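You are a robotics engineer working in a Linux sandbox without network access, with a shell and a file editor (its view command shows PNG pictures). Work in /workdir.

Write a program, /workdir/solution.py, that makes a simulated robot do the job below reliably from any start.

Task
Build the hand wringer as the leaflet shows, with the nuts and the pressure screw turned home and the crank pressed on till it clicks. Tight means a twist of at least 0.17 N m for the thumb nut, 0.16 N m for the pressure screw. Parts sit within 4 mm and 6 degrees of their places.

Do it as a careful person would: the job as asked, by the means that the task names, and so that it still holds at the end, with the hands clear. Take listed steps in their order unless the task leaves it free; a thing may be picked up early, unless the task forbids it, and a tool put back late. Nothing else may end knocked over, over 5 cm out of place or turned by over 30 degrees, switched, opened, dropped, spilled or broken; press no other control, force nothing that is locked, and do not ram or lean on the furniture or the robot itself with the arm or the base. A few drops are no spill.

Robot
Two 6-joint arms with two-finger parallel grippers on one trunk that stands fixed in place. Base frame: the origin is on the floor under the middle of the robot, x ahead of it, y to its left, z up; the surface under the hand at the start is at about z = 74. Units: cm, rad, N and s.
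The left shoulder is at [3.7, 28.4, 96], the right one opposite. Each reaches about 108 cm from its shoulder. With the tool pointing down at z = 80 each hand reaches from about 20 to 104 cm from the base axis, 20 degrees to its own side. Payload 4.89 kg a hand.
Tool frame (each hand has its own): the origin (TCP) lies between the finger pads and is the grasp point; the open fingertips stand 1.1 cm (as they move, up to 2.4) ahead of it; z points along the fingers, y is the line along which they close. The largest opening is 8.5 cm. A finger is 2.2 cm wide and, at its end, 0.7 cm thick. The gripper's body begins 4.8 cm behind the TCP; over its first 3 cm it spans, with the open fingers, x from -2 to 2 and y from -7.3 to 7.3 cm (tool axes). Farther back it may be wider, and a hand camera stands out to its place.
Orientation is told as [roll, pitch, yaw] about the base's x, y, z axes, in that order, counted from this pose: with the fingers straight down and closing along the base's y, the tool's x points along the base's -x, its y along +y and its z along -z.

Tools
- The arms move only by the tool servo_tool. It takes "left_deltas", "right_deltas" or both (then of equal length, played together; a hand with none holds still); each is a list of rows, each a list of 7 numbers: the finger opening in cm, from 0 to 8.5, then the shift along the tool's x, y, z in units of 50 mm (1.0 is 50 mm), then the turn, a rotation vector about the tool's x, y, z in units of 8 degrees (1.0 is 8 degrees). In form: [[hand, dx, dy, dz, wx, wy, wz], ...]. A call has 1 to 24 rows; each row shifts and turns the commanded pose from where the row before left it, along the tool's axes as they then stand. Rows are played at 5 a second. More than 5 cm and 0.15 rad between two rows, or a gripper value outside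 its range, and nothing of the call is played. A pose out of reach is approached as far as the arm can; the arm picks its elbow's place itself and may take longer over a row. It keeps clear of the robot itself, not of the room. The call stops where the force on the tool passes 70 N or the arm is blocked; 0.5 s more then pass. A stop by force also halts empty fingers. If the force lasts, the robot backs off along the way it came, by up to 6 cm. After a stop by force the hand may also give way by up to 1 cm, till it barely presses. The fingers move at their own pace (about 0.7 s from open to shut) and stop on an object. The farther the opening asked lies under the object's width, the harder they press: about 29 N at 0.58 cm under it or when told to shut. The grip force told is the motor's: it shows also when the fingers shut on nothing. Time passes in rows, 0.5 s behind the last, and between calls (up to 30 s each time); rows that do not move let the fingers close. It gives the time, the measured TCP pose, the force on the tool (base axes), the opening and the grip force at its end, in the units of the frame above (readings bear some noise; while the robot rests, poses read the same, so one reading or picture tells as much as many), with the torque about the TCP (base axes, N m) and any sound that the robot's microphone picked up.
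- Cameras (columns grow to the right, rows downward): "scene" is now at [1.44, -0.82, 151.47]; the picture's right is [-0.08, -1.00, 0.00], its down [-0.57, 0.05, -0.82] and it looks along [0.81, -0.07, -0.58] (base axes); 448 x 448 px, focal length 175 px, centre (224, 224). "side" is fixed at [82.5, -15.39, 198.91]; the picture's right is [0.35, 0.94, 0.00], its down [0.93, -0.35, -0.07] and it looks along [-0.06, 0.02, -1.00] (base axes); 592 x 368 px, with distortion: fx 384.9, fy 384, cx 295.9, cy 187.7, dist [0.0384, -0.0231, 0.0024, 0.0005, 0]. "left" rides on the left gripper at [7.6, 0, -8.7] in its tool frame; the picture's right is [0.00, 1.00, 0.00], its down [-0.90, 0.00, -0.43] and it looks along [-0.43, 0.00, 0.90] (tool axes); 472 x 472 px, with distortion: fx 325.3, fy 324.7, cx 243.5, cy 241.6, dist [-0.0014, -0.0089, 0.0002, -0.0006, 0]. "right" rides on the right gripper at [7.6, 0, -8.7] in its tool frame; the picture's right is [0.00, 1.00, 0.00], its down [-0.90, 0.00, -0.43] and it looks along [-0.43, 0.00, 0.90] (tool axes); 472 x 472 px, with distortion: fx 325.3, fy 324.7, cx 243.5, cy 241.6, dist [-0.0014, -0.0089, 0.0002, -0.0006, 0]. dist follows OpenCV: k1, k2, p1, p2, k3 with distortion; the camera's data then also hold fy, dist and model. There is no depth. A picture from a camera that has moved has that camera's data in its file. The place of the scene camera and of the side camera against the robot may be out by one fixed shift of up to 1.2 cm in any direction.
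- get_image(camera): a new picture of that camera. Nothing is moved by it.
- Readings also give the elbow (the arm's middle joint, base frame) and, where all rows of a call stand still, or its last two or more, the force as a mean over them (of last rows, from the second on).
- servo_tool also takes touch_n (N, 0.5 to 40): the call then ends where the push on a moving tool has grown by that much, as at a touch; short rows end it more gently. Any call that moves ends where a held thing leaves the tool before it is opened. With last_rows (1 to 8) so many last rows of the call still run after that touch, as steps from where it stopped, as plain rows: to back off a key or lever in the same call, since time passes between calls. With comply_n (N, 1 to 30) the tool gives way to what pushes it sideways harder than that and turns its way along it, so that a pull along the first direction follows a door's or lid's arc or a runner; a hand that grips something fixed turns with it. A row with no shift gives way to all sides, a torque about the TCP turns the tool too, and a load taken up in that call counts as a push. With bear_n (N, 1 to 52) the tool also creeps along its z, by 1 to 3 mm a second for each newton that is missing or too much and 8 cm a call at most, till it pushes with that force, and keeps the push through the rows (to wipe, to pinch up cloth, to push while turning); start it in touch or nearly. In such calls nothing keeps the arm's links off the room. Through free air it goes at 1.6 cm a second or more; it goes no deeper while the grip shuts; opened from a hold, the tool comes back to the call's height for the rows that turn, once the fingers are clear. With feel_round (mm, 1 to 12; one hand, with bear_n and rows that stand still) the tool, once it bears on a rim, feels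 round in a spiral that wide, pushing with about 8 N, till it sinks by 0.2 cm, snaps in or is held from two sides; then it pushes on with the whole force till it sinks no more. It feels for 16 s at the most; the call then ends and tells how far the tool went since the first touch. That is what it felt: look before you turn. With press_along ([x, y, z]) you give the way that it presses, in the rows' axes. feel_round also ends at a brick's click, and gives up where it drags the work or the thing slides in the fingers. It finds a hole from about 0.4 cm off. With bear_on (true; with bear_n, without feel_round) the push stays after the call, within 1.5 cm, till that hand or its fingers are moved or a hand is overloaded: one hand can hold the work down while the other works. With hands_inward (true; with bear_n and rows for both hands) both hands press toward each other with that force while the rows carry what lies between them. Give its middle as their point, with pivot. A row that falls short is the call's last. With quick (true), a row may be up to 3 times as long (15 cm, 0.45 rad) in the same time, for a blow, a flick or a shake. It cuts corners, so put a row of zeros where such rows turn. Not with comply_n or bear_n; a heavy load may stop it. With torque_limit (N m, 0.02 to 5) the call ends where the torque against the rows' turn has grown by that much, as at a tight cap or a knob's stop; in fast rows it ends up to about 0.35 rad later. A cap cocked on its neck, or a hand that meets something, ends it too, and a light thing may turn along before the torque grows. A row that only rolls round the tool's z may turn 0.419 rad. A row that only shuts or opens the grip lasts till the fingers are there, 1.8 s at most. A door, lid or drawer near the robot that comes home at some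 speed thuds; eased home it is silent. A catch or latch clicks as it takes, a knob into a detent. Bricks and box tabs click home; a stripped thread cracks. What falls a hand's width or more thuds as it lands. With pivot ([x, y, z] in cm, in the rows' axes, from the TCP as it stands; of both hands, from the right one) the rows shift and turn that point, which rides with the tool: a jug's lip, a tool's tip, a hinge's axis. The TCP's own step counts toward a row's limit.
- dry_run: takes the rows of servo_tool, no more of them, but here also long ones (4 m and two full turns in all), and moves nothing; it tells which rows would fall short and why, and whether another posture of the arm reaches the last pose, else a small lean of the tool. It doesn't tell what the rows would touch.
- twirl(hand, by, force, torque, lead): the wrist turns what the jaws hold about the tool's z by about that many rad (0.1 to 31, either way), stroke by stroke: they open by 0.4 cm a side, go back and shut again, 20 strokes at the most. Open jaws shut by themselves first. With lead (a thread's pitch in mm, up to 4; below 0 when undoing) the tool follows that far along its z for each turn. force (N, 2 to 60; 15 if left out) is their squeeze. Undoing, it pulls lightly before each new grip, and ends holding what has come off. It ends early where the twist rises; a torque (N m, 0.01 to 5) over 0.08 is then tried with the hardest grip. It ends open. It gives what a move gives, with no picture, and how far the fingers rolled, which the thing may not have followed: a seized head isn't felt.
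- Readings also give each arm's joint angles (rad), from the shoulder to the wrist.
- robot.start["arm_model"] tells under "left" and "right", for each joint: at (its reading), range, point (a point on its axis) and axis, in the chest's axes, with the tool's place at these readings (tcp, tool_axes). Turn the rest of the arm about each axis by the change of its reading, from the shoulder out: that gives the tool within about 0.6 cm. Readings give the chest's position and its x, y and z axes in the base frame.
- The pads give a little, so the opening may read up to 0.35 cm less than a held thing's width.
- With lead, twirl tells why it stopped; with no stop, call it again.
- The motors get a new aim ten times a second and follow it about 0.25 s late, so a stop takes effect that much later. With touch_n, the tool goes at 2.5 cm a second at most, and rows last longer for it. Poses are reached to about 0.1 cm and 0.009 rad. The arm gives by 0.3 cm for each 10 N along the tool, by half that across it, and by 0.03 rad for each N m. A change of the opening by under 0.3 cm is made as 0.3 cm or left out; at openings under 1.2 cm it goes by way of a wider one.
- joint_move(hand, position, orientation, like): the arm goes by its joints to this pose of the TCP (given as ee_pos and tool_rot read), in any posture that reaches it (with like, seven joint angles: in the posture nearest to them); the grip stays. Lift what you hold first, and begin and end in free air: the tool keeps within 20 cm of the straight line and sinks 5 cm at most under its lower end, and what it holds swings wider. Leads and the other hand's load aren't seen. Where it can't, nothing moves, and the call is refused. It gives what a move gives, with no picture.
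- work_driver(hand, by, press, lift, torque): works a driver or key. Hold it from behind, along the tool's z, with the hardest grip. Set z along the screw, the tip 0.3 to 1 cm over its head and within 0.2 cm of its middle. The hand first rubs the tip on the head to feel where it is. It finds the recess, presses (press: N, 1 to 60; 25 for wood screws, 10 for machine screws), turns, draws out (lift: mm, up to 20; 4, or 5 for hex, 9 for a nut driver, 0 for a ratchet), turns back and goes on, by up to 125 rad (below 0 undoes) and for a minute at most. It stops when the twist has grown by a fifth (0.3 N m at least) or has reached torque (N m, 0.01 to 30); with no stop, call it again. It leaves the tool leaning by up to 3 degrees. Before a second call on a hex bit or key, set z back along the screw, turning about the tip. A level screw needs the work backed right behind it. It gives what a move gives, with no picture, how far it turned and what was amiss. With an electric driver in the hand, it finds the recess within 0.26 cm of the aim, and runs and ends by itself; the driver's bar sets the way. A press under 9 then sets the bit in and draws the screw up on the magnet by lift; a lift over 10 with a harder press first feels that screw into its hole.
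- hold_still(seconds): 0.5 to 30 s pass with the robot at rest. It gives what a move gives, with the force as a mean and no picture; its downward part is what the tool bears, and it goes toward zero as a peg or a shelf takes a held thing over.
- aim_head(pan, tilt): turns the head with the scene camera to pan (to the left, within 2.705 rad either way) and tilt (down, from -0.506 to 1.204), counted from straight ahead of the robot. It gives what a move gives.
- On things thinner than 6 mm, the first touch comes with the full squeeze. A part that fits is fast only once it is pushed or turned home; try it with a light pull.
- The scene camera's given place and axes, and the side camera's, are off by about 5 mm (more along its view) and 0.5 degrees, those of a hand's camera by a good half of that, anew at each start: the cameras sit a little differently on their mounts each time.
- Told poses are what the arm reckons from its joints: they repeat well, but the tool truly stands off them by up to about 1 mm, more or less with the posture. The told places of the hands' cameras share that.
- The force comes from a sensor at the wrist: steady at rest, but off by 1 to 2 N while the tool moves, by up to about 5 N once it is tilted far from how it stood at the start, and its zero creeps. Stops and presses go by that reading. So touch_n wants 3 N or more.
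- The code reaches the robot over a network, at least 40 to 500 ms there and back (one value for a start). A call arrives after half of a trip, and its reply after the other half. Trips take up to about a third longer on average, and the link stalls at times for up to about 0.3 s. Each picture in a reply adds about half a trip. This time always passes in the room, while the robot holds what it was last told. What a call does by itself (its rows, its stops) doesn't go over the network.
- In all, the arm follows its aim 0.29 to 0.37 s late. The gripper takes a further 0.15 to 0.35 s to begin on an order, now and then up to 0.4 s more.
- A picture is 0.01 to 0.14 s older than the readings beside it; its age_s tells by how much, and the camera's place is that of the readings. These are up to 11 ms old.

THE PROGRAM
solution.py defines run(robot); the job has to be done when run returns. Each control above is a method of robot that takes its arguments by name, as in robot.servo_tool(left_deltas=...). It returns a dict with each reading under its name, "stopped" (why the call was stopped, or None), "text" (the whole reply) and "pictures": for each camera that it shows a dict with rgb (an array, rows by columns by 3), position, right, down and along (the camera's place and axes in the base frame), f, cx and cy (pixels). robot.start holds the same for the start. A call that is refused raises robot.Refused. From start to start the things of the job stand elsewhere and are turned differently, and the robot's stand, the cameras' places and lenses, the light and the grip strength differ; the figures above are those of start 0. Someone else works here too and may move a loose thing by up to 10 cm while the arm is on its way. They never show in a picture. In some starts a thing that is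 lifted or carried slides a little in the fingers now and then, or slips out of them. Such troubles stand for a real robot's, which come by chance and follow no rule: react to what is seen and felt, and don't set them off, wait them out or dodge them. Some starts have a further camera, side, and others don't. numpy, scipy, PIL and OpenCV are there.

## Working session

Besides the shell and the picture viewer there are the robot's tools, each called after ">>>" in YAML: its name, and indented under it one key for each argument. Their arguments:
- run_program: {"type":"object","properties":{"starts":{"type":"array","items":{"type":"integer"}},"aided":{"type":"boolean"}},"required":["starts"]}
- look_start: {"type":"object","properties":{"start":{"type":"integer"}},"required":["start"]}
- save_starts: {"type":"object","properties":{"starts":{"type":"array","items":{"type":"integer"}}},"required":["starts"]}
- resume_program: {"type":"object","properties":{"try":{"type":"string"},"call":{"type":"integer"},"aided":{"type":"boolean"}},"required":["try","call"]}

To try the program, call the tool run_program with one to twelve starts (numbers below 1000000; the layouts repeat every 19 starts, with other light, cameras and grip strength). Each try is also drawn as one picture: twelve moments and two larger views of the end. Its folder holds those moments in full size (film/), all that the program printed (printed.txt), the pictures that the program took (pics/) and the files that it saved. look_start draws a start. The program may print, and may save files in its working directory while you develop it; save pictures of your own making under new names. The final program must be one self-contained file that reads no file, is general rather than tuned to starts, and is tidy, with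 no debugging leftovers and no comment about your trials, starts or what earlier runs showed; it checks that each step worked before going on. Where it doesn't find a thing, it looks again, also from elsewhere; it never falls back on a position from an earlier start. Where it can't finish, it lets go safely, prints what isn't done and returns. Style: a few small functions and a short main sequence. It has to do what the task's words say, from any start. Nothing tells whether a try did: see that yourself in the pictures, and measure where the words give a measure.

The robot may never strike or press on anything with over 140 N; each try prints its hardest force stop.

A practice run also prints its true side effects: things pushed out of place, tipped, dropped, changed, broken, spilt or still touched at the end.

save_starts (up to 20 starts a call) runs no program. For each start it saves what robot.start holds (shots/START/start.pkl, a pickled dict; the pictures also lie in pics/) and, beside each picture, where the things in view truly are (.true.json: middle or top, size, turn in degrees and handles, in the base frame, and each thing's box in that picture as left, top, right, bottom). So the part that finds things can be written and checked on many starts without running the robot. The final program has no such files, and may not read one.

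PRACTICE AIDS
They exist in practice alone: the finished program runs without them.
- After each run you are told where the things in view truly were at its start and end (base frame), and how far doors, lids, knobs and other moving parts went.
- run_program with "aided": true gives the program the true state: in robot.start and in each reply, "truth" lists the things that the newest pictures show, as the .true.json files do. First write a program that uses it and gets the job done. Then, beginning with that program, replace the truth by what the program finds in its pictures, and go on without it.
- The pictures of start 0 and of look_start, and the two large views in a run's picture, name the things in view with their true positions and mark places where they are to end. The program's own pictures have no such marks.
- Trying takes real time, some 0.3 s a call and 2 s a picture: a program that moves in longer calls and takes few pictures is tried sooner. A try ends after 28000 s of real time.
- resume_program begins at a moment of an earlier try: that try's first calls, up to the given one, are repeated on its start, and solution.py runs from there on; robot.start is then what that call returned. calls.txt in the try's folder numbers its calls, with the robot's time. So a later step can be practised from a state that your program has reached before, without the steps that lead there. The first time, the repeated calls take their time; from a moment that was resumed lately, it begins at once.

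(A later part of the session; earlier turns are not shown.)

```bash
cd /workdir; cat src/d_arms.py
```

```text
# ---------------------------------------------------------------- the arms

DOWN = spin(Y, PI)
FULL_STRETCH, FULL_ROLL, PARKED_SHOULDER = 80.3, 2.95, (14, 31)


class Trouble(Exception):
    """A step didn't go as it should. `thing` is the one whose place is in doubt, if any."""

    def __init__(self, what, thing=None):
        super().__init__(what)
        self.thing = thing


def raised(T, height):
    return shift(z=height) @ T


def pointing_down(T):
    return T @ pose(turn=Rotation.align_vectors([-T[2, :3]], [Z])[0].as_rotvec())


def between(A, B, share):
    T = A @ pose(turn=share * turn_of(inv(A) @ B))
    T[:3, 3] += share * (B[:3, 3] - A[:3, 3])
    return T


def line(A, B, step=3.5, swing=0.13):
    """The poses on the straight way from A to B, without A."""
    length, angle = gap(A, B)
    count = int(max(1, np.ceil(length / step), np.ceil(angle / swing)))
    return [between(A, B, k / count) for k in range(1, count + 1)]


class Posture:
    """How an arm stands when its tool is at a pose: `stretch` (shoulder to wrist), `roll` and `joints`."""

    def __init__(self, side, T):
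        self.base, wrist = np.array([6.0, 42.0 * side, 96.0]), apply(T, -24.2 * Z)
        out = wrist - self.base
        self.radius = np.hypot(*out[:2])
        self.pan = np.arctan2(out[1], out[0]) + side * np.arcsin(min(1.0, 13.4 / self.radius))
        across = np.array([-np.sin(self.pan), np.cos(self.pan), 0])
        axis = unit(np.cross(T[:3, 2], across))
        inner = wrist - 10 * axis
        outer = inner + 13.4 * side * across
        self.stretch = np.linalg.norm(outer - self.base)
        self.roll = np.arctan2(T[:3, 1] @ axis, -T[:3, 0] @ axis)
        bend = np.arccos(np.clip((39.2 ** 2 + self.stretch ** 2 - 42.5 ** 2) / (78.4 * self.stretch), -1, 1))
        forearm = apply(spin(across, bend), unit(self.base - outer))
        self.joints = np.array([wrist, (wrist + inner) / 2, inner, (inner + outer) / 2, outer,
                                *(outer + k * forearm for k in (8, 16, 24))])
        to_other_arm = np.linalg.norm(self.joints[:, :2] * (1, -side) - PARKED_SHOULDER, axis=1).min()
        self.sound = (self.stretch < FULL_STRETCH and self.radius > 28 and abs(self.roll) < FULL_ROLL
                      and abs(T[:3, 2] @ across) < 0.845 and (inner[0] > 22 or inner[2] > 88) and to_other_arm > 17)


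def alike(A, B):
    """Whether the fingers stand about the same at two poses of a tool, whatever their heights."""
    return np.linalg.norm((A - B)[:2, 3]) < 1.2 and abs(A[:3, 1] @ B[:3, 1]) > 0.97 and A[:3, 2] @ B[:3, 2] > 0.95


def strain(hand, T):
    """How awkward a pose is for the arm, the more so if it has failed to get there before."""
    posture, failures = Posture(hand.side, T), sum(alike(T, goal) for goal in hand.missed)
    if not posture.sound or failures > 1:
        return np.inf
    roll = abs(posture.roll)
    return max(0, posture.stretch - 74) / 6 + max(0, roll - 1.7) + 0.05 * roll + 1.4 * failures


class Hand:
    """One arm with its gripper and camera.

    `aim` is the pose last commanded, `hold` that of the held thing in it. `missed` are the poses that it has failed to
    reach in the present step.
    """

    def __init__(self, bench, name):
        self.bench, self.robot, self.name, self.side = bench, bench.robot, name, 1 if name == "left" else -1
        self.aim, self.opening, self.held, self.hold, self.gripped = self.pose, 8.5, None, None, 0.0
        self.told_mount = inv(self.pose) @ camera_pose(self.robot.start["pictures"][name])
        self.mount, self.gain, self.missed = self.told_mount, 1.0, []

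    def reading(self, what):
        return np.array(self.bench.reply[f"{self.name}_{what}"])

    @property
    def pose(self):
        T = shift(*self.reading("ee_pos"))
        T[:3, :3] = Rotation.from_euler("xyz", self.reading("tool_rot")).as_matrix()
        return T @ DOWN

    @property
    def width(self):
        return round(float(self.reading("opening")), 1)

    def rows(self, poses):
        moves = [inv(A) @ B for A, B in zip([self.aim, *poses], poses)]
        self.aim = poses[-1]
        return [[float(v) for v in (self.opening, *move[:3, 3] / 5, *np.degrees(turn_of(move)) / 8)] for move in moves]

    def play(self, poses, opening=None, **options):
        """Sends the tool through the poses. Gives the reason if it was stopped on the way."""
        self.opening = self.opening if opening is None else float(np.clip(opening, 0, 8.5))
        return self.bench.play({self: poses}, **options)

    def check_load(self):
        if self.held:
            thing = self.held
            thing.pose = self.pose @ self.hold
            if self.reading("opening") < self.gripped - 0.45:
                self.held = None
                raise Trouble(f"the {thing.kind.name} slipped out of the fingers", thing)

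    def move(self, goal, step=3.5, **options):
        return self.play(line(self.aim, goal, step), **options)

    def grip(self, opening):
        """Sets the fingers and gives the opening that they reach."""
        self.play([self.aim] * 3, opening)
        return float(self.reading("opening"))

    def look(self):
        """Lets the arm settle and takes a picture. The view also carries the hand and its pose."""
        self.bench.reply = self.robot.hold_still(seconds=0.5)
        self.aim = self.pose
        self.check_load()
        picture = self.robot.get_image(camera=self.name)["pictures"][self.name]
        tool = camera_pose(picture) @ inv(self.told_mount)
        view = View(picture, tool @ self.mount, [(hand_shape(self.width, False), tool)])
        view.hand, view.tool, view.opening = self, tool, float(self.reading("opening"))
        log_view(self, view)  # dev
        return view

    def calibrate(self):
        """Finds how the camera truly sits on the hand, from the finger pads at three openings."""
        sights = []
        for opening in 2.5, 5.5, 8.5:
            self.grip(opening)
            view = self.look()
            view.pose, view.blockers = self.mount, []
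            sights.append((view, pads_shape(view.opening)))
        fit = Fit(sights, np.eye(4), self.mount, [0.25, 0.25, 0.4, 0.005, 0.005, 0.005], tries=5)
        note("calibrate", self.name, fit.step.round(4), round(fit.score, 2))  # dev
        if fit.score > 0.55:
            self.mount = inv(fit.pose) @ self.mount
        return fit.score > 0.55

    def room(self, T, opening, obstacles, within=3.0):
        """The clearance of the arm, the hand and its load at a pose."""
        posture = Posture(self.side, T)
        body = [(hand_shape(round(opening, 1)), T)] + ([(self.held.shape, T @ self.hold)] if self.held else [])
        for shape, place in obstacles:
            within = shape.distance(apply(inv(place), posture.joints), within + 6) - 6
        lowest = min(posture.joints[:, 2].min() - 6, *(apply(P, shape.corners)[:, 2].min() for shape, P in body))
        return min(clearance(body, obstacles, within), 4 * (lowest - self.bench.table))

    def can_pass(self, poses, opening, obstacles, need):
        """Whether the arm reaches all these poses, with more clearance than it needs."""
        return all(Posture(self.side, T).sound and self.room(T, opening, obstacles, need + 0.1) > need for T in poses)

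    def within_reach(self, T):
        """The pose, drawn toward the shoulder as far as the arm needs."""
        for _ in range(40):
            posture = Posture(self.side, T)
            if posture.stretch < FULL_STRETCH - 0.5:
                break
            T = shift(*unit((posture.base - T[:3, 3]) * (1, 1, 0))) @ T
        return T

    def sweep(self, A, B, step):
        """Like a line, but slow downward, and the wrist rolls the way round that its joint allows."""
        first, last = Posture(self.side, A).roll, Posture(self.side, B).roll
        level_a, level_b = A @ spin(Z, -first), B @ spin(Z, -last)
        length, angle = gap(level_a, level_b)
        count = int(np.ceil(max(1, length / step, (A[2, 3] - B[2, 3]) / 1.6, (angle + abs(last - first)) / 0.135)))
        levels = [between(level_a, level_b, k / count) for k in range(1, count + 1)]
        return [T @ spin(Z, first + k / count * (last - first)) for k, T in enumerate(levels, 1)]

    def route(self, goal, opening):
        """A clear way to the goal that stays as low as it can, or None."""
        obstacles, width = self.bench.obstacles(self.held), self.width if self.held else opening
        obstacles += [(hand_shape(other.width), other.pose) for other in self.bench.hands if other is not self]
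        ends = [(self.aim, self.room(self.aim, width, obstacles)), (goal, max(0, self.room(goal, width, obstacles)))]
        strained = [end for end, _ in ends if not Posture(self.side, end).sound]

        def clear(T, margin):
            need = min([margin] + [room - 0.25 + 0.08 * margin * gap(T, end)[0] for end, room in ends])
            reached = Posture(self.side, T).sound or any(gap(T, end)[0] < 12 for end in strained)
            return reached and self.room(T, width, obstacles, margin + 0.1) > need

        heights = [0.0, *np.arange(max(self.aim[2, 3], goal[2, 3]), self.bench.table + 50, 4)]
        paces, either = ((2.0, 3.5), (0.5, 1.2)), (False, True)
        for (margin, step), upright, backing, height in itertools.product(paces, either, either, heights):
            first, last = (T @ shift(z=-7 * (backing and room < 3)) for T, room in ends)
            high = [self.within_reach(raised(T, height - T[2, 3])) if height > T[2, 3] else T for T in (first, last)]
            across = [self.within_reach(pointing_down(T)) for T in high if upright]
            stops = [self.aim, first, high[0], *across, high[1], last, goal]
            legs = [self.sweep(A, B, step) for A, B in zip(stops, stops[1:]) if sum(gap(A, B)) > 1e-4]
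            if all(clear(T, margin) for leg in legs for T in leg):
                return [T for leg in legs for T in leg + leg[-1:]] or [goal]
        return self.detour(goal, lambda T: clear(T, 1.5)) or self.detour(goal, lambda T: clear(T, 0.5))

    def detour(self, goal, clear):
        """A roundabout way, found by growing branches from both ends toward random poses till two meet; or None."""
        chance, trees, grown = np.random.default_rng(0), [[[self.aim]], [[goal]]], {}
        for attempt in range(600):
            size, on_the_way = chance.random(), between(self.aim, goal, np.clip(chance.uniform(-0.5, 1.5), 0, 1))
            aside, turn = chance.normal((0, 0, 8), 20), chance.normal(0, 0.25, 3)
            target = shift(*size * aside) @ on_the_way @ pose(turn=size * turn)
            for end in attempt % 2, 1 - attempt % 2:
                branch = min(trees[end], key=lambda branch: np.linalg.norm((branch[-1] - target) * (12, 12, 12, 1)))
                grown[end] = branch + list(itertools.takewhile(clear, self.sweep(branch[-1], target, 1.2)))
                trees[end] += [grown[end][:count] for count in range(len(grown[end]), len(branch), -4)]
                target = grown[end][-1]
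            if sum(gap(grown[0][-1], grown[1][-1])) < 0.01:
                note("detour", self.name, attempt)  # dev
                return self.shortened(grown[0] + grown[1][::-1], clear)
        return None

    def shortened(self, poses, clear):
        """The way through the poses, cut short wherever a straight leg is clear."""
        for k in range(len(poses) - 1, 0, -1):
            leg = self.sweep(poses[0], poses[k], 1.2)
            if k == 1 or all(map(clear, leg)):
                return leg + leg[-1:] + self.shortened(poses[k:], clear)
        return []

    def stay_low(self, goal):
        """Takes the load level toward a higher goal as far as the way is clear, so that it has not far to fall."""
        obstacles, ways = self.bench.obstacles(self.held) + [(WORK_ROOM, self.bench.frame.pose)], []
        for start in (raised(self.aim, lift) for lift in (0, 1.5, 3)):
            way = [start, *self.sweep(start, raised(goal, start[2, 3] - goal[2, 3]), 3.5)]
            ways.append(list(itertools.takewhile(lambda T: self.can_pass([T], self.width, obstacles, 2), way)))
        way = max(ways, key=len)
        if len(way) > 2 and self.play(way):
            raise Trouble(f"the {self.name} hand was held up on its way")

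    def travel(self, goal, opening=None, alone=True):
        """Goes to a pose in free air, round all that is known to stand in the way. The other hand makes room."""
        for other in self.bench.hands:
            if alone and other is not self:
                other.park()
        if self.held and goal[2, 3] > self.aim[2, 3] + 6:
            self.stay_low(goal)
        way = self.route(goal, self.opening if opening is None else opening)
        if not way or self.play(way, opening) or gap(self.pose, goal)[0] > 1.0:
            self.aim = self.pose
            self.missed.append(goal)
            raise Trouble(f"the {self.name} hand " + ("was held up on its way" if way else "finds no clear way"))

    def park(self):
        aside = pose((42, 58 * self.side, self.bench.table + 36), 0.3 * self.side * Z) @ DOWN
        if gap(self.aim, aside)[0] > 2:
            self.travel(aside, alone=False)

    def viewpoint(self, eye, target):
        """How far from the wish, and at which pose of the tool, the camera can best look from the eye at the target."""
        roll, obstacles = Posture(self.side, self.aim).roll, self.bench.obstacles()
        camera = pose(eye, Rotation.align_vectors([unit(np.subtract(target, eye))], [Z])[0].as_rotvec())

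        def cost(T):
            off = np.linalg.norm(apply(T, self.mount[:3, 3]) - eye) + 0.5 * abs(Posture(self.side, T).roll - roll)
            return off + strain(self, T) + 1e3 * (not self.can_pass([T], 8.5, obstacles, 2))

        poses = [self.within_reach(camera @ turn @ inv(self.mount)) for turn in turns(Z, 12)]
        return min(((cost(T), T) for T in poses), key=lambda option: option[0])


class Thing:
    """A thing on the bench. Once it is in the frame, `seat` is its pose in the frame's axes."""

    def __init__(self, kind, T):
        self.kind, self.shape, self.pose, self.seat = kind, kind.shape, T, None


class Bench:
    """The robot's two hands, and what is known of the table and the things on it.

    `lost` are things as they were believed to lie, till something went wrong with them there.
    """

    def __init__(self, robot):
        self.robot, self.reply, self.table, self.things = robot, robot.start, 74.0, []
        self.frame, self.rim, self.lost = None, None, []
        self.hands = [Hand(self, "left"), Hand(self, "right")]

    def place_of(self, thing):
        return thing.pose if thing.seat is None else self.frame.pose @ thing.seat

    def loose(self, *kinds):
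        return [thing for thing in self.things if thing.kind in kinds and thing.seat is None]

    def part_at(self, kind, seat):
        """The part of this kind that has been put on or over the seat, or has fallen right into it, if any."""
        leeway = 0.35, 0.27 if kind.alike is ANY_TURN else 0.11
        for thing, turn in itertools.product(self.loose(kind), kind.alike):
            if np.less(gap(thing.pose, self.frame.pose @ seat @ turn), leeway).all():
                thing.seat = seat @ turn
        return next((thing for thing in self.things if thing.kind is kind and thing.seat is not None
                     and np.linalg.norm((thing.seat - seat)[:2, 3]) < 2), None)

    def missing(self, kind):
        return kind.count - sum(thing.kind is kind for thing in self.things)

    def obstacles(self, *but):
        return [(thing.shape, self.place_of(thing)) for thing in self.things if thing not in but]

    def play(self, ways, **options):
        """Sends one hand or both through their poses. Gives the reason if they were stopped on the way."""
        for k in range(0, max(map(len, ways.values())), 24):
            rows = {hand.name + "_deltas": hand.rows(poses[k:k + 24]) for hand, poses in ways.items()}
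            self.reply = self.robot.servo_tool(**rows, **options)
            for hand in ways:
                hand.aim = hand.pose if self.reply["stopped"] else hand.aim
                log(hand, len(rows[hand.name + "_deltas"]), options)  # dev
                hand.check_load()
            if self.reply["stopped"]:
                return self.reply["stopped"]
        return None

    def look_from(self, eye, target):
        """A picture from about that place, by the free hand that gets there best."""
        options = [(*hand.viewpoint(eye, target), hand) for hand in self.hands if not hand.held]
        cost, T, hand = min(options, key=lambda o: o[0] + 0.02 * gap(o[1], o[2].aim)[0] - 2 * (o[2].side * eye[1] > 0))
        if cost > 1e3:
            raise Trouble("no hand can get a look from there")
        hand.travel(T, 8.5)
        return hand.look()
```

```bash
cd /workdir; cat src/g_frame.py src/h_steps.py src/i_main.py
```

```text
# ---------------------------------------------------------------- bringing the frame within easy reach

NUT_SEATS = [shift(11.2 * x, 2.45 * y, 20.4) for x, y in ((1, 1), (-1, -1), (-1, 1), (1, -1))]


def tipped_board(side, tilt):
    """The pose of a feed board on its pins while it is still tipped up about its outer edge."""
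    return shift(0, 8.15 * side, 8.3) @ spin(X, -side * tilt) @ shift(y=-2.1 * side)


FIRST_STEPS = FRAME.shape, FULL_STRETCH, [shift(z=4.5)]
LAST_STEPS = WORK_ROOM, 78.7, [shift(z=27), *(raised(seat, 5) for seat in NUT_SEATS),
                               *(shift(0, 2 * side, 4.5) @ tipped_board(side, 0.28) for side in (1, -1))]


def handy(bench, F, needs, fixtures, margin):
    """Whether the frame at this pose meets the needs of some steps: a free room, and places within an arm's stretch."""
    room, stretch, places = needs
    return clearance([(room, F)], fixtures) > margin - 0.5 and all(
        any(Posture(hand.side, T).stretch < stretch - margin and hand.can_pass([T], 5.0, fixtures, 1 + margin)
            for hand in bench.hands for T in (F @ place @ turn @ DOWN for turn in HALF_TURNS)) for place in places)


def in_the_way(part, swept):
    body = [(part.shape, part.pose)]
    return clearance(swept, body) < 1.0 or clearance(swept[-1:], body) < 2.0


def plan_move(bench, needs):
    """The nearest handy pose of the frame, the room needed to get there, and the parts that lie in that room."""
    start, parts, best = bench.frame.pose, bench.loose(*PARTS), None
    fixtures = [(thing.shape, thing.pose) for thing in bench.loose(LEAFLET, CRADLE, STAND)]
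    spare = [min(1.0, clearance([(FRAME.shape, start)], [fixture]) - 0.2) for fixture in fixtures]
    for move in sorted(itertools.product(np.arange(0, -26, -2), np.arange(-10, 11, 2)), key=np.linalg.norm):
        F, length = shift(*move) @ start, np.linalg.norm(move)
        if (best is None or length < best[0]) and handy(bench, F, needs, fixtures, min(length, 1.2)):
            swept = [(FRAME.shape, T) for T in line(start, F, 1.5)]
            if all(clearance(swept, [fixture], 1.0) >= need for fixture, need in zip(fixtures, spare)):
                blocking = [part for part in parts if length and in_the_way(part, swept)]
                if best is None or length + 5 * len(blocking) < best[0]:
                    best = length + 5 * len(blocking), F, swept + [(WORK_ROOM, F)], blocking
    if best is None:
        raise Trouble("there is no place on the table where the frame is within reach")
    return best[1:]


def frame_grips(bench, F):
    """For each hand a grip on one of the frame's two nearest brackets that also serves at the pose F."""
    start, found = bench.frame.pose, {}
    nearest = sorted(FRAME.pinches, key=lambda pinch: apply(start, pinch[0])[0])[:2]
    built = [(FRAME.shape, np.eye(4))] + [(thing.shape, thing.seat) for thing in bench.things if thing.seat is not None]
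    others = [(thing.shape, thing.pose) for thing in bench.loose(LEAFLET, CRADLE, STAND, *PARTS)]
    for hand, pinch in zip(bench.hands, sorted(nearest, key=lambda pinch: -apply(start, pinch[0])[1])):
        options = [Grip(hand, start, pinch, flip, lean) for flip in (1, -1) for lean in LEANS]
        options = [grip for grip in options if all(
            hand.can_pass([raised(T @ grip.tool, height) for height in (0, 2, 5)], grip.wide,
                          others + [(shape, T @ seat) for shape, seat in built], 0.2)
            for T in (start, F))]
        found[hand] = sorted(options, key=lambda g: abs(g.lean) + sum(strain(hand, T @ g.tool) for T in (start, F)))
    for pair in itertools.product(*found.values()):
        bodies = [[(hand_shape(grip.wide), start @ grip.tool)] for grip in pair]
        if clearance(*bodies) > 2 and all(grip.hand.can_pass([start @ grip.tool], grip.wide, body, 1)
                                          for grip, body in zip(pair, bodies[::-1])):
            return pair
    raise Trouble("the two hands can't get hold of the frame")


def wheel_frame(bench, F):
    """Lifts the frame's near side a little with both hands, draws it to the pose F and lets it down."""
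    frame, pair = bench.frame, frame_grips(bench, F)
    for grip in pair:
        grip.hand.travel(raised(frame.pose @ grip.tool, 5), grip.wide, alone=grip is pair[0])
    takes = [sight_frame(bench, grip.hand.look()) @ grip.tool for grip in pair]
    try:
        for grip, take in zip(pair, takes):
            close_on(grip.hand, take, grip, frame)
        near = (pair[0].pinch[0] + pair[1].pinch[0]) * (0.5, 0.5, 0)
        edge = -np.sign(near) * (13.0, 6.5, 0)
        tipped = pose(edge, unit(np.cross(near, Z)) * 0.8 / np.linalg.norm(near - edge)) @ shift(*-edge)
        stops = [frame.pose, frame.pose @ tipped, F @ tipped, F]
        holds = {grip.hand: inv(frame.pose) @ grip.hand.aim for grip in pair}
        for A, B in zip(stops, stops[1:]):
            if bench.play({hand: [T @ hold for T in line(A, B, 0.4)] for hand, hold in holds.items()}):
                raise Trouble("the frame met something on its way", frame)
            frame.pose = B
    finally:
        for grip in pair:
            grip.hand.grip(grip.wide)
        bench.play({hand: [raised(hand.aim, height) for height in (1, 2, 3, 4, 5)] for hand in bench.hands})


def place_frame(bench, needs):
    """Sees to it that the frame stands where the next steps need it, moving parts out of its way first."""
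    for _ in range(len(PARTS)):
        F, room, blocking = plan_move(bench, needs)
        note("frame plan", fmt(bench.frame.pose), "->", fmt(F), [t.kind.name for t in blocking])  # dev
        if gap(F, bench.frame.pose)[0] < 1:
            return
        for part in blocking:
            if not move_aside(bench, part, None, part.pose[:2, 3], room):
                raise Trouble(f"no hand can get the {part.kind.name} out of the frame's way", part)
        wheel_frame(bench, F)
        find_frame(bench)
    raise Trouble("the frame doesn't stay where it is put")


# ---------------------------------------------------------------- the steps of the leaflet

SLOT_MOUTH, SCREW_START, NUT_START = 18.58, 20.2, 21.0
SCREW_PITCH, TIGHT = 0.4, 0.25
SEATED = 0.1, 0.1, 0.25, 0.02, 0.02, 0.02
STANDING = 0.15, 0.15, 0.25, 0.05, 0.05, 0.2


def line_up(bench, hand, seat, back):
    """Holds the part off its seat by a shift, looks at both, and gives the tool's pose that seats it."""
    hand.travel(shift(*back) @ bench.frame.pose @ seat @ inv(hand.hold))
    view = hand.look()
    if not sight_held(hand, view):
        raise Trouble(f"the {hand.held.kind.name} sits askew in the fingers")
    return sight_frame(bench, view) @ seat @ inv(hand.hold)


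def bring(bench, kind, seats, entry, slack=0.3, hover=1.5 * Z, **limits):
    """Fetches a part and lowers it onto one of the seats. Gives the hand, which still holds it, and that seat."""
    goals = [bench.frame.pose @ seat @ turn for seat in seats for turn in kind.alike]
    back = inv(bench.frame.pose)
    hand, goal = fetch(bench, kind, Aim(goals, entry * Z, **limits))
    for aside, force in (0, 10), (0, 20), (0.2, 10), (-0.2, 10), (0.35, 20), (-0.35, 20):
        target = line_up(bench, hand, back @ goal, entry * Z + hover)
        target = shift(*aside * unit(np.cross(target[:3, 1], Z))) @ target
        hand.move(raised(target, entry), 1.0)
        hand.move(raised(target, 0.6), 0.3, touch_n=4) or hand.move(raised(target, -0.3), 0.12, touch_n=4)
        left = short_of(hand, target, -Z)
        if left > slack:
            left = press(hand, target, -Z, force, lambda left, *_: left < slack / 2)
            hand.move(hand.pose)
        note("brought", kind.name, aside, round(left, 2))  # dev
        if left < slack:
            return hand, back @ goal
        hand.move(raised(target, entry), 1.0)
    raise Trouble(f"the {kind.name} doesn't go in")


def confirm(bench, hand, thing):
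    """Looks whether a part sits on its seat, in doubt from two more sides. If not, it counts as loose again."""
    views = [hand.look()]
    truth(bench, thing)  # dev
    for _ in range(2):
        views = views or close_views(bench, bench.place_of(thing)[:3, 3])
        sight_frame(bench, *views)
        fit = sight(bench, thing, views, SEATED)
        if fit.score > 0.25 and np.linalg.norm(fit.step[:3]) < 0.45 and np.linalg.norm(fit.step[3:5]) < 0.09:
            return
        views = None
    thing.pose, thing.seat = fit.pose, None
    raise Trouble(f"the {thing.kind.name} doesn't sit right", thing)


def fit_part(bench, kind, seat, entry):
    """Lowers a part onto its seat from `entry` above it."""
    if not bench.part_at(kind, seat):
        hand, seat = bring(bench, kind, [seat], entry, offset=4)
        let_go(hand, (entry + 1) * Z, seat)
        confirm(bench, hand, bench.part_at(kind, seat))


def start_bearing(bench, kind, seat):
    """Sets a bearing into its slot, as far as it slides freely while the hand has room."""
    hand, mouth = bring(bench, kind, [raised(seat, SLOT_MOUTH - seat[2, 3])], 2.2, 0.35)
    others, fingers, top = bench.obstacles(hand.held), hand_shape(hand.width + 0.8), hand.pose[2, 3]
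    way = list(itertools.takewhile(lambda T: clearance([(fingers, T)], others) > 0.05,
                                   line(hand.aim, raised(hand.aim, seat[2, 3] - SLOT_MOUTH), 0.2)))
    if way and not bench.reply["stopped"]:
        hand.play(way, touch_n=4)
    sunk = top - hand.pose[2, 3]
    note("bearing sank", round(sunk, 2), len(way))  # dev
    let_go(hand, (sunk + 3) * Z, raised(mouth, -sunk))


def poke(point, yaw, lean, opening):
    """The pose of a leaning tool whose lowest fingertip edge is at the point."""
    return pose(point, yaw * Z) @ spin(Y, lean) @ DOWN @ shift(1.1 * np.sign(lean), 0, -fingertip(opening))


def plan_poke(bench, thing, seat, opening, lowest):
    """How the fingertips can push a bearing deepest, though not below the height `lowest` in the frame.

    Gives the hand, the tool's pose in the frame's axes with the bearing on its seat, and the heights above that
    pose between which the hand has room.
    """
    others, options = bench.obstacles(thing), []
    for hand, yaw, lean in itertools.product(bench.hands, (PI / 2, -PI / 2), (0, 1.0, -1.0, 1.12, -1.12)):
        top = thing.shape.high[2] - (0.6 if lean and thing.kind is not TOP else 0.0)
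        tool = seat @ poke((0, -0.2 * np.sign(yaw * lean), top), yaw, lean, opening)
        heights = np.linspace(SLOT_MOUTH + 2.7 - seat[2, 3], max(0, lowest - top - seat[2, 3]), 40)
        way = (raised(bench.frame.pose @ tool, height) for height in heights)
        way = list(itertools.takewhile(lambda T: hand.can_pass([T], opening, others, 0.1), way))
        if way:
            cost = 0.3 * abs(lean) + strain(hand, way[0]) + strain(hand, way[-1]) + 0.01 * gap(hand.aim, way[0])[0]
            low = heights[len(way) - 1] + 0.3 * (len(way) < len(heights))
            options.append((3 * low + cost, hand, tool, heights[0], low))
    if not options:
        raise Trouble(f"no hand can get at the {thing.kind.name}")
    return min(options, key=lambda option: option[0])[1:]


def push_bearing(bench, thing, seat, wide, opening, lowest=0.0):
    """Comes down on a bearing with the fingers `wide`, sets them to the opening and pushes it as deep as they can."""
    hand, tool, high, low = plan_poke(bench, thing, seat, wide, lowest)
    now = thing.seat[2, 3] - seat[2, 3]
    if low and now < low + 0.5:
        return
    note("poke", hand.name, opening, fmt(tool), round(now, 1), round(low, 1))  # dev
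    hand.travel(raised(bench.frame.pose @ tool, high), wide)
    target = sight_frame(bench, hand.look()) @ tool
    hand.move(raised(target, now + 0.7), 0.5, touch_n=5)
    hand.grip(opening)
    left = press(hand, raised(target, low), -Z, 52, lambda *state: bottomed(*state) or (low and state[0] < 0.15))
    thing.seat = raised(seat, low + left * (left > 0.4))
    hand.move(raised(hand.pose, 1), 1.0)
    hand.grip(wide)
    sight(bench, thing, [hand.look()], SEATED)  # dev
    truth(bench, thing)  # dev
    hand.move(raised(target, high), 1.5)
    if abs(left) > 0.4:
        raise Trouble(f"the {thing.kind.name} doesn't come to rest where it should")


def fit_bearing(bench, kind, seat):
    """Starts a bearing in its slot and pushes it down: first on its middle, then with a post between the fingers."""
    if not bench.part_at(kind, seat):
        start_bearing(bench, kind, seat)
    thing = bench.part_at(kind, seat)
    push_bearing(bench, thing, seat, 1.3, 1.3)
    push_bearing(bench, thing, seat, 2.3, 2.3, 17.0)
    push_bearing(bench, thing, seat, 2.7, 2.17)
    if thing.seat[2, 3] > seat[2, 3] + 0.1:
        raise Trouble(f"no hand can push the {kind.name} home")


def twirl_nut(bench, hand, by):
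    """Turns the nut between the fingers by up to that angle. Gives how far it went, and whether it got tight."""
    axis, rolled = hand.aim, 0.0
    while rolled < abs(by) - 1:
        bench.reply = bench.robot.twirl(hand=hand.name, by=float(np.sign(by) * min(31, abs(by) - rolled)),
                                        lead=float(np.sign(by)), torque=TIGHT)
        more, stopped = abs(bench.reply["fingers rolled"]), bench.reply["stopped"]
        hand.aim, hand.opening, rolled = hand.pose, float(hand.reading("opening")), rolled + more
        note("twirl", stopped, round(rolled, 1), bench.reply["time_s"], (hand.pose[:3, 3] - axis[:3, 3]).round(2), bench.reply.get("heard"))  # dev
        if stopped or more < 0.5:
            return rolled, "twist" in str(stopped)
        on_axis = pose((*axis[:2, 3], hand.aim[2, 3]), (yaw_of(hand.aim) - yaw_of(axis)) * Z)
        hand.move(on_axis @ pose(turn=turn_of(axis)))
    return rolled, False


def fit_nut(bench, seat):
    """Sets a thumb nut on its stud and turns it till it is tight."""
    if bench.part_at(NUT, seat):
        return
    hand, start = bring(bench, NUT, [raised(seat, NUT_START - seat[2, 3])], 2.2, 0.35, tilt=0.1)
    nut, hand.held = hand.held, None
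    rolled, tight = twirl_nut(bench, hand, 70)
    if not tight or rolled < 25:
        twirl_nut(bench, hand, -rolled - 2)
        hand.held = nut
        hand.gripped = hand.grip(NUT.pinches[0][2] - 1.0)
        hand.move(raised(hand.aim, 3), 0.5)
        raise Trouble("the thumb nut didn't run home")
    nut.seat = raised(start, seat[2, 3] - NUT_START)
    hand.move(raised(hand.aim, 3), 1.0)
    confirm(bench, hand, nut)


def over_bar(bench, hand, screw):
    """The tool's pose that takes the standing screw by the ends of its bar, with the wrist rolled well back."""
    T = bench.place_of(screw) @ pose(5.21 * Z, PI / 2 * Z) @ DOWN @ shift(z=0.6 - fingertip(5.2))
    roll = Posture(hand.side, T).roll
    return T @ spin(Z, wrap(roll + 0.35, PI) - 0.35 - roll)


def wind(hand, angle, step, **options):
    """Rolls the tool clockwise by the angle and follows the screw's thread."""
    angles = np.linspace(0, angle, 2 + int(angle / step))[1:]
    return hand.play([hand.aim @ pose(SCREW_PITCH * a / (2 * PI) * Z, a * Z) for a in angles], **options)


def screw_stroke(bench, hand, screw, slowly):
    """Gives the screw up to half a turn. Tells whether it is tight."""
    take = over_bar(bench, hand, screw)
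    back = Posture(hand.side, take).roll - Posture(hand.side, hand.aim).roll
    hand.play([hand.aim @ spin(Z, angle) for angle in np.linspace(0, back, 2 + int(abs(back) / 0.4))[1:]])
    hand.move(take, 0.5, touch_n=6)
    idle, first, tight = hand.reading("torque")[2], Posture(hand.side, hand.aim).roll, False
    if abs(hand.grip(4.0) - 5.2) > 0.4:
        hand.grip(6.6)
        raise Trouble("the fingers missed the bar of the pressure screw")
    if wind(hand, 1.3 - first, 0.05 if slowly else 0.13, torque_limit=0.1):
        for _ in range(15):
            wind(hand, 0.025, 0.01)
            tight = hand.reading("torque")[2] - idle > TIGHT
            if tight:
                break
    turned = Posture(hand.side, hand.pose).roll - first
    screw.seat = screw.seat @ pose(-SCREW_PITCH * turned / (2 * PI) * Z, -turned * Z)
    hand.grip(6.5)
    return tight


def fit_screw(bench, seat):
    """Stands the pressure screw in the bridge's hole and turns it home by its bar."""
    if not bench.part_at(SCREW, seat):
        hand, start = bring(bench, SCREW, [raised(seat, SCREW_START - seat[2, 3])], 2.0, 0.15)
        let_go(hand, -4 * hand.aim[:3, 2], raised(start, -0.25))
    screw = bench.part_at(SCREW, seat)
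    hand = min(bench.hands, key=lambda hand: strain(hand, raised(over_bar(bench, hand, screw), 3)))
    hand.travel(raised(over_bar(bench, hand, screw), 3), 6.6)
    view = hand.look()
    sight_frame(bench, view)
    fit = sight(bench, screw, [view], STANDING)
    if fit.score < 0.2:
        screw.pose, screw.seat = bench.place_of(screw), None
        raise Trouble("the pressure screw doesn't stand in its hole", screw)
    screw.seat = pose(screw.seat[:3, 3], yaw_of(inv(bench.frame.pose) @ fit.pose) * Z)
    tight = any(screw_stroke(bench, hand, screw, screw.seat[2, 3] < seat[2, 3] + 0.6) for _ in range(14))
    hand.move(raised(hand.aim, 3), 1.0)
    note("screw", tight, fmt(screw.seat))  # dev
    screw.seat[2, 3] = seat[2, 3]
    if not tight:
        raise Trouble("the pressure screw doesn't get tight")
    confirm(bench, hand, screw)


def fit_board(bench, side):
    """Hooks a feed board over its pins, tipped so that the hand clears the rollers, and lets it down."""
    seat = shift(0, 6.2 * side, 8.25)
    if not bench.part_at(BOARD, seat):
        hand, _ = bring(bench, BOARD, [tipped_board(side, tilt) for tilt in (0.24, 0.28, 0.32)], 1.8, 0.35,
                        hover=2 * side * bench.frame.pose[:3, 1] + 1.2 * Z, offset=4)
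        let_go(hand, -4 * hand.aim[:3, 2], seat)
        confirm(bench, hand, bench.part_at(BOARD, seat))


def press_crank(bench, hand, seat):
    """Pushes the held crank onto the shaft. Tells whether it clicked."""
    out = bench.frame.pose[:3, 0]
    for aside in np.array([(0, 0), (0, 0), (0.2, 0), (-0.2, 0), (0, 0.2), (0, -0.2)]):
        target = line_up(bench, hand, shift(0, *aside) @ seat, 3 * out)
        hand.move(shift(*2.4 * out) @ target, 1.0)
        hand.move(shift(*0.6 * out) @ target, 0.15, touch_n=4)
        if press(hand, target, -out, 14, lambda left, *_: left < 1.0) < 1.0:
            press(hand, target, -out, 50, lambda *_: "snap" in str(bench.reply.get("heard")))
        clicked = "snap" in str(bench.reply.get("heard"))
        hand.move(hand.pose)
        if clicked:
            return True
        hand.move(shift(*3 * out) @ target, 0.4, touch_n=15)
    return False


def fit_crank(bench, seat):
    """Presses the crank onto the long shaft till it clicks."""
    if not bench.part_at(CRANK, seat):
        F = bench.frame.pose
        hand, goal = fetch(bench, CRANK, Aim([F @ seat @ turn for turn in CRANK.alike], 3 * F[:3, 0], offset=1))
        if not press_crank(bench, hand, inv(F) @ goal):
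            raise Trouble("the crank doesn't click onto the shaft")
        note("crank released at", fmt(inv(bench.frame.pose) @ hand.held.pose))  # dev
        let_go(hand, -5 * hand.aim[:3, 2], seat)


def hang_crank(bench):
    """Takes the crank's handle between the fingers for a moment, so that it comes to hang straight down."""
    crank = next(thing for thing in bench.things if thing.kind is CRANK)
    T, obstacles = bench.place_of(crank), bench.obstacles()
    options = [Grip(hand, T, CRANK_HANDLE, flip, lean) for hand in bench.hands for flip in (1, -1) for lean in LEANS]
    options = [grip for grip in options
               if grip.hand.can_pass([raised(T @ grip.tool, height) for height in (0, 4, 8)], 7, obstacles, 0.3)]
    if not options:
        raise Trouble("no hand can get at the crank's handle")
    grip = min(options, key=lambda grip: abs(grip.lean) + strain(grip.hand, T @ grip.tool))
    hand, grip.wide = grip.hand, 7.0
    hand.travel(raised(T @ grip.tool, 8), grip.wide)
    view = hand.look()
    Fit2 = Fit([(view, crank.shape)], T, T, (0.1, 0.1, 0.1, 0.15, 0.02, 0.02), bench.obstacles(crank)); note("crank hangs", Fit2.step.round(2), Fit2.score)  # dev
    close_on(hand, sight_frame(bench, view) @ crank.seat @ grip.tool, grip, crank)
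    hand.grip(4.0)
    hand.move(raised(hand.aim, 8), 1.5)
    Fit2 = Fit([(hand.look(), crank.shape)], T, T, (0.1, 0.1, 0.1, 0.15, 0.02, 0.02), bench.obstacles(crank)); note("crank hangs", Fit2.step.round(2), Fit2.score)  # dev


# ---------------------------------------------------------------- the job

def get_ready(bench):
    """Lifts the hands clear of the table, parks them and calibrates their cameras."""
    for hand in bench.hands:
        hand.move(hand.within_reach(raised(hand.aim, max(0, bench.table + 38 - hand.aim[2, 3]))))
        hand.park()
        if not hand.calibrate():
            raise Trouble(f"the {hand.name} camera doesn't make out its fingers")


def clear_hands(bench):
    for hand in bench.hands:
        hand.aim = hand.pose
        if hand.held:
            empty_hand(bench, hand)
    for hand in sorted(bench.hands, key=lambda hand: abs(hand.aim[1, 3])):
        hand.park()


STEPS = [
    ("checking the cameras", get_ready),
    ("finding the parts", survey),
    ("finding the frame's front", find_front),
    ("setting the frame within reach", place_frame, FIRST_STEPS),
    ("drip pan", fit_part, PAN, shift(z=1.55), 3.0),
    *[("bronze bearing", fit_bearing, BRONZE, shift(x, 0, 7.0)) for x in (11.2, -11.2)],
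    ("drive roller", fit_part, DRIVE_ROLLER, shift(z=8.8), 12.5),
    *[("middle bearing", fit_bearing, MIDDLE, shift(x, 0, 8.85)) for x in (11.2, -11.2)],
    ("top roller", fit_part, TOP_ROLLER, shift(z=12.65), 9.0),
    *[("top bearing", fit_bearing, TOP, shift(x, 0, 12.7)) for x in (11.2, -11.2)],
    ("leaf spring", fit_part, SPRING, shift(z=14.45), 7.5),
    ("thrust cup", fit_part, CUP, shift(z=17.05), 1.5),
    ("bridge", fit_part, BRIDGE, shift(z=19.2), 3.3),
    ("making room for the last parts", place_frame, LAST_STEPS),
    *[("thumb nut", fit_nut, seat) for seat in NUT_SEATS],
    ("pressure screw", fit_screw, shift(z=18.43)),
    *[("feed board", fit_board, side) for side in (1, -1)],
    ("crank", fit_crank, shift(15.35, 0, 8.8)),
    ("hanging the crank straight", hang_crank),
]


def run(robot):
    bench, done = Bench(robot), 0
    try:
        for _, step, *arguments in STEPS:
            insist(bench, step, *arguments)
            done += 1
            save(bench, done)  # dev
        print("The wringer is built.")
    except Trouble:
        print("Not done: " + ", ".join(name for name, *_ in STEPS[done:]) + ".")
    with contextlib.suppress(Trouble):
        insist(bench, clear_hands)
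```

```bash
cd /workdir; cat dev/exp/drops.py; cat dev/lg.sh; grep -n "=====\|TROUBLE\|TEST\|search\|guesses\|close look" runs/035_start53/log.txt | cut -c1-260 | tail -60
```

```text
NUMBER=int(os.getcwd().split('start')[-1]);RNG=np.random.default_rng(NUMBER)
DROPS={int(k):int(2+RNG.exponential(12)) for k in RNG.choice(22,3,replace=False)};PICKS=[-1];LEFT=[None]
_pick,_play=pick,Bench.play
def pick(bench,thing,grip):
    PICKS[0]+=1;LEFT[0]=DROPS.get(PICKS[0]);_pick(bench,thing,grip)
def play(self,ways,**options):
    hand=next(iter(ways));poses=ways[hand]
    if LEFT[0] is not None and hand.held and len(ways)==1 and not options:
        if LEFT[0]<len(poses):
            k,LEFT[0],shut=LEFT[0],None,hand.opening
            if k>12: _play(self,{hand:poses[:k-12]});poses,k=poses[k-12:],12
            way=poses[:k+4];rows=hand.rows(way+way[-1:]*6)
            for r in rows[max(0,k-2):k+4]: r[0]=min(8.5,hand.gripped+1.0)
            note('TEST drop',hand.held.kind.name,fmt(way[-1]));print('drop',hand.held.kind.name)
            self.reply=self.robot.servo_tool(**{hand.name+'_deltas':rows})
            self.reply=self.robot.servo_tool(**{hand.name+'_deltas':hand.rows(way[-1:]*4)});hand.aim=hand.pose;log(hand,len(rows),{});hand.check_load()
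            return 'dropped'
        LEFT[0]-=len(poses)
    return _play(self,ways,**options)
Bench.play=play
if NUMBER%19 in (0,14): STEPS[3]=(*STEPS[3][:2],(FRAME.shape,76,[shift(z=4.5)]))
def run(robot):
    import traceback
    bench,done=Bench(robot),0
    try:
        for _,step,*arguments in STEPS:
            note('=====',done,_,'cpu',round(time.process_time()))
            insist(bench,step,*arguments);done+=1;save(bench,done)
    except Trouble: print('NOT DONE',STEPS[done][0])
    except Exception: traceback.print_exc(file=sys.stdout);note(traceback.format_exc())
    with contextlib.suppress(Trouble): insist(bench,clear_hands)
    print('steps',done,'time',bench.reply['time_s'],'cpu',round(time.process_time()))
#!/bin/bash
# lg.sh run_start from to [width] [keepT]: compact log; from/to are line numbers or /patterns/
T='s/ T \[[^]]*\]//'; [ -n "$5" ] && T=''
sed -n "$2,$3p" /workdir/runs/$1/log.txt | grep -v "  view" | sed "s/ rows//; s/err \[[^]]*\]//; s/{.touch_n.: /t/; s/  */ /g; s/\[ /[/g; s/ \]/]/g; s/stopped in row/STOP/; s/(right hand): //; s/(left hand): //; s/the force on the tool changed[^{]*/touch/; s/, .stopped in.*//; s/{.stopped in.*//; s/np.float64//g; $T" | cut -c1-${4:-170}
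1714:guesses bridge [(np.float64(0.27), '[97.09 19.44 80.2 ] [ 87.8 -12.9  93.6]'), (np.float64(0.21), '[97.34 15.88 78.88] [88.  -7.1 93.4]'), (np.float64(0.19), '[97.73  9.02 78.17] [88.2 -2.7 93.3]'), (np.float64(0.16), '[97.97  4.42 78.72] [88.3  4.7 93.1]
1723:search [ 71. -62.] unclear: []
1724:guesses bridge [(np.float64(0.07), '[ 70.04 -55.25  77.74] [-168.9   -0.7 -177. ]'), (np.float64(0.05), '[ 66.55 -55.37  79.47] [144.8  12.1   0.6]'), (0.0, '[ 70.1  -52.62  78.29] [  90.    -3.2 -176.4]'), (0.0, '[ 70.27 -78.62  77.6 ] [  90.     0.  -17
1734:search [71. 34.] unclear: []
1735:guesses bridge [(0.0, '[76.86 51.09 77.6 ] [90.   0.  -0.4]'), (0.0, '[70.26 49.49 79.64] [ 90.    9.5 180. ]'), (0.0, '[73.26 51.09 77.6 ] [90.   0.  -0.4]'), (0.0, '[70.58 12.5  81.74] [  90.   -12.7 -173. ]'), (0.0, '[80.06 51.09 77.6 ] [90.   0.  -0.4
1746:search [107. -62.] unclear: []
1747:guesses bridge [(np.float64(0.2), '[124.74 -57.34  77.41] [133.    3.9 -87.1]'), (np.float64(0.2), '[124.82 -60.63  77.3 ] [-133.     1.6   89.1]'), (np.float64(0.2), '[123.82 -54.5   78.7 ] [-133.3   -9.3   96.7]'), (np.float64(0.19), '[124.82 -66.04  77
1753:close look False 0.41 369 [124.53 -57.25  76.93] [129.1   3.6 -87. ] like 0.04 True [(0.41, 369, [-0.1, 0.8, -0.6]), (0.35, 329, [-0.1, -0.8, 0.6]), (0.35, 329, [0.1, 0.8, 0.6]), (0.41, 369, [0.1, -0.8, -0.6])]
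1765:search [107.  34.] unclear: []
1766:guesses bridge [(np.float64(0.2), '[97.44 15.73 78.1 ] [89.2 -2.8 93. ]'), (np.float64(0.19), '[97.16 20.74 78.07] [88.8 -2.9 93.2]'), (np.float64(0.14), '[96.98 23.18 79.54] [88.7  9.9 92.9]'), (0.0, '[100.75  49.29  78.97] [ 90.    6.4 179.2]'), (0.0, '
1767:TROUBLE a bridge is nowhere to be seen 4818.2
1783:search [ 84. -15.] unclear: []
1784:guesses bridge [(np.float64(0.24), '[ 79.3  -18.47  80.08] [169.1 -12.3  90. ]'), (np.float64(0.21), '[ 80.1  -12.5   77.42] [-11.1   2.4  86.7]'), (np.float64(0.15), '[83.21 -8.46 80.65] [ 98.9  -6.6 -95.5]'), (np.float64(0.12), '[ 86.57 -12.59  79.95] [
1789:close look True 0.2 423 [ 78.5  -12.41  78.53] [180.    0.   89.6] like 0.95 True []
1798:search [ 71. -30.] unclear: []
1799:guesses bridge [(np.float64(0.2), '[ 78.64 -17.56  77.76] [-146.3   -5.6  -92. ]'), (np.float64(0.12), '[ 78.95 -23.37  77.66] [157.4  -5.8  91.4]'), (np.float64(0.07), '[ 69.87 -52.9   78.6 ] [ 160.8    6.4 -174.8]'), (np.float64(0.06), '[ 73.14 -52.64  
1810:search [71.  2.] unclear: []
1811:guesses bridge [(np.float64(0.29), '[ 81.3  -18.93  79.68] [90.3 -6.4 87.3]'), (np.float64(0.27), '[ 88.3  -12.38  81.54] [ 78.9 -12.6  90.3]'), (np.float64(0.26), '[88.37 -9.74 81.59] [80.5 12.9 86.2]'), (np.float64(0.22), '[81.75 -9.24 80.38] [ 89.9  -5
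1817:close look True 0.21 438 [ 81.84 -18.83  78.6 ] [-0.   0.  86.7] like 0.12 False []
1827:close look True 0.14 170 [87.83 -9.58 81.9 ] [90.  0. 88.] like 0.02 False []
1832:close look True 0.18 411 [79.99 -9.14 80.54] [90.   0.  87.5] like 0.13 True []
1841:search [107. -30.] unclear: []
1842:guesses bridge [(np.float64(0.17), '[ 89.29 -17.6   79.57] [143.7 -12.7 -89.6]'), (np.float64(0.09), '[123.95 -39.06  79.33] [ 96.9  -5.2 -90. ]'), (np.float64(0.08), '[123.08 -31.38  80.6 ] [ 97.9 -11.3 -94.4]'), (np.float64(0.07), '[122.93 -36.49  80.5 
1856:search [107.   2.] unclear: []
1857:guesses bridge [(np.float64(0.22), '[97.08 20.27 79.58] [87.7 -9.7 93.5]'), (np.float64(0.21), '[97.33 15.18 80.41] [87.8 14.4 92.6]'), (np.float64(0.19), '[97.71  9.63 78.15] [88.2  3.  93.1]'), (np.float64(0.15), '[ 89.59 -11.24  79.79] [-148.2  -11.6  
1866:search [ 71. -62.] unclear: []
1867:guesses bridge [(np.float64(0.09), '[ 70.   -55.28  77.79] [170.3   0.6   3. ]'), (np.float64(0.06), '[ 66.24 -53.96  81.29] [ 148.   -11.7 -177.1]'), (0.0, '[ 81.24 -75.42  77.6 ] [90.   0.  -0.4]')]
1877:search [71. 34.] unclear: []
1878:guesses bridge [(0.0, '[70.18 11.5  77.6 ] [  90.     0.  -172.7]'), (0.0, '[71.49 13.68 79.74] [90.  -3.2  9.6]'), (0.0, '[76.26 51.09 77.6 ] [90.   0.  -0.4]'), (0.0, '[70.06 51.09 77.6 ] [90.   0.  -0.4]'), (0.0, '[78.86 51.09 77.6 ] [90.   0.  -0.4]')
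1889:search [107. -62.] unclear: []
1890:guesses bridge [(np.float64(0.2), '[125.25 -61.42  76.71] [-1.332e+02 -1.000e-01  9.020e+01]'), (np.float64(0.2), '[124.81 -66.13  77.34] [133.2  -1.8 -91.1]'), (np.float64(0.19), '[124.77 -57.36  77.38] [133.    4.  -87.1]'), (np.float64(0.19), '[123.81 
1896:close look False 0.43 371 [124.68 -61.41  76.53] [-131.9   -0.8   90.9] like 0.03 True [(0.43, 371, [0.0, -0.7, -0.7]), (0.35, 332, [0.0, 0.8, 0.6]), (0.34, 343, [0.0, -0.8, 0.7]), (0.43, 371, [-0.0, 0.7, -0.7])]
1902:close look False 0.37 378 [124.45 -66.15  77.43] [-134.5    0.8   89.5] like 0.04 True [(0.37, 377, [0.0, 0.7, -0.7]), (0.3, 343, [0.0, -0.7, 0.7]), (0.31, 341, [-0.0, 0.7, 0.7]), (0.37, 378, [-0.0, -0.7, -0.7])]
1914:search [107.  34.] unclear: []
1915:guesses bridge [(np.float64(0.2), '[97.44 15.72 78.16] [89.  -2.9 93.1]'), (np.float64(0.19), '[97.18 20.74 78.09] [89.4 -2.5 93. ]'), (np.float64(0.1), '[96.77 27.59 78.84] [88.8  6.7 92.9]'), (np.float64(0.07), '[124.02  44.9   79.1 ] [ 95.7  -5.7 -93.9
1916:TROUBLE a bridge is nowhere to be seen 5415.4
1932:search [ 84. -15.] unclear: []
1933:guesses bridge [(np.float64(0.21), '[ 80.07 -12.5   77.42] [-10.8   2.4  86.8]'), (np.float64(0.17), '[ 79.06 -18.39  79.06] [142.6  -2.8  83.1]'), (np.float64(0.15), '[83.21 -8.42 80.65] [ 98.9  -6.6 -95.6]'), (np.float64(0.14), '[ 93.5  -13.38  77.67] [
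1942:search [ 71. -30.] unclear: []
1943:guesses bridge [(np.float64(0.15), '[ 78.02 -16.72  79.02] [-151.5   -1.6 -100.1]'), (np.float64(0.12), '[ 79.77 -23.4   77.19] [166.9  -4.4  87.1]'), (np.float64(0.06), '[ 69.83 -52.91  78.54] [ 161.7    7.1 -174.7]'), (np.float64(0.06), '[ 73.1  -52.61 
1954:search [71.  2.] unclear: []
1955:guesses bridge [(np.float64(0.29), '[ 81.29 -18.94  79.68] [90.  -6.3 87.3]'), (np.float64(0.25), '[88.5  -9.94 81.56] [79.3 12.5 85.7]'), (np.float64(0.09), '[77.08 -7.77 80.23] [144.9   5.6  87.4]'), (0.0, '[69.41  7.23 78.29] [  90.     3.2 -178.2]'), 
1961:close look True 0.22 428 [ 81.81 -18.83  78.55] [-0.  -0.  86.1] like 0.12 False []
1971:close look False 0.21 245 [ 91.09 -10.13  81.79] [ 95.7 -13.1 -93.7] like 0.04 False []
1980:search [107. -30.] unclear: []
1981:guesses bridge [(np.float64(0.14), '[ 90.02 -18.92  80.62] [161.4 -14.4 -85.2]'), (np.float64(0.09), '[123.94 -31.33  79.33] [ 97.1  -5.2 -90.1]'), (np.float64(0.07), '[122.98 -36.68  80.53] [ 95.1 -11.9 -97.2]'), (np.float64(0.07), '[123.96 -39.25  79.04
1995:search [107.   2.] unclear: []
1996:guesses bridge [(np.float64(0.23), '[97.08 20.27 79.57] [87.9 -9.7 93.5]'), (np.float64(0.21), '[97.46 14.37 78.13] [88.  -4.3 93.3]'), (np.float64(0.19), '[97.74  9.01 78.22] [88.3 -2.2 93.3]'), (np.float64(0.15), '[ 89.5  -10.36  78.53] [168.6 -10.2 -90
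2005:search [ 71. -62.] unclear: []
2006:guesses bridge [(np.float64(0.07), '[ 70.02 -55.27  77.76] [170.3   1.2   3. ]'), (np.float64(0.06), '[ 67.38 -55.66  77.87] [-153.8   -0.4    2.8]'), (0.0, '[ 69.9  -52.62  78.29] [  90.    -3.2 -176.4]'), (0.0, '[ 67.1  -52.82  78.29] [  90.     3.2 -17
2016:search [71. 34.] unclear: []
2017:guesses bridge [(np.float64(0.05), '[69.37 14.61 78.77] [ 38.6 -12.8 179.6]'), (0.0, '[77.26 51.09 77.6 ] [90.   0.  -0.4]'), (0.0, '[79.86 51.09 77.6 ] [90.   0.  -0.4]'), (0.0, '[70.46 51.09 77.6 ] [90.   0.  -0.4]'), (0.0, '[74.66 51.09 77.6 ] [90.   0
2028:search [107. -62.] unclear: []
2029:guesses bridge [(np.float64(0.2), '[124.73 -60.16  77.42] [132.9   4.  -87.1]'), (np.float64(0.2), '[124.76 -63.54  77.39] [132.8   3.9 -87.1]'), (np.float64(0.2), '[124.75 -57.42  77.4 ] [133.    3.9 -87.2]'), (np.float64(0.2), '[124.75 -52.56  77.38] [-
2035:close look False 0.39 375 [124.47 -60.09  77.54] [131.5   4.7 -85.7] like 0.04 True [(0.39, 375, [-0.1, 0.7, -0.7]), (0.34, 332, [-0.1, -0.8, 0.6]), (0.34, 333, [0.1, 0.8, 0.6]), (0.39, 374, [0.1, -0.7, -0.7])]
2042:close look False 0.45 358 [125.1  -64.04  76.08] [131.8   0.5 -89.4] like 0.03 True [(0.39, 303, [0.0, -0.7, -0.7]), (0.32, 334, [-0.0, 0.8, 0.7]), (0.32, 335, [-0.0, -0.8, 0.7]), (0.45, 358, [-0.0, 0.7, -0.7])]
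2049:close look False 0.42 369 [124.46 -57.52  76.99] [-129.3   -4.    93.4] like 0.03 True [(0.42, 368, [-0.1, 0.8, -0.6]), (0.35, 329, [-0.1, -0.8, 0.6]), (0.35, 329, [0.1, 0.8, 0.6]), (0.42, 369, [0.1, -0.8, -0.6])]
2061:search [107.  34.] unclear: []
2062:guesses bridge [(np.float64(0.21), '[97.44 15.72 78.17] [88.9 -2.8 93.1]'), (np.float64(0.2), '[97.17 20.73 78.11] [89.  -2.8 93.1]'), (0.0, '[101.75  49.29  78.97] [ 90.    6.4 179.2]'), (0.0, '[98.15 49.29 78.97] [ 90.    6.4 179.2]')]
2063:TROUBLE a bridge is nowhere to be seen 6017.4
```

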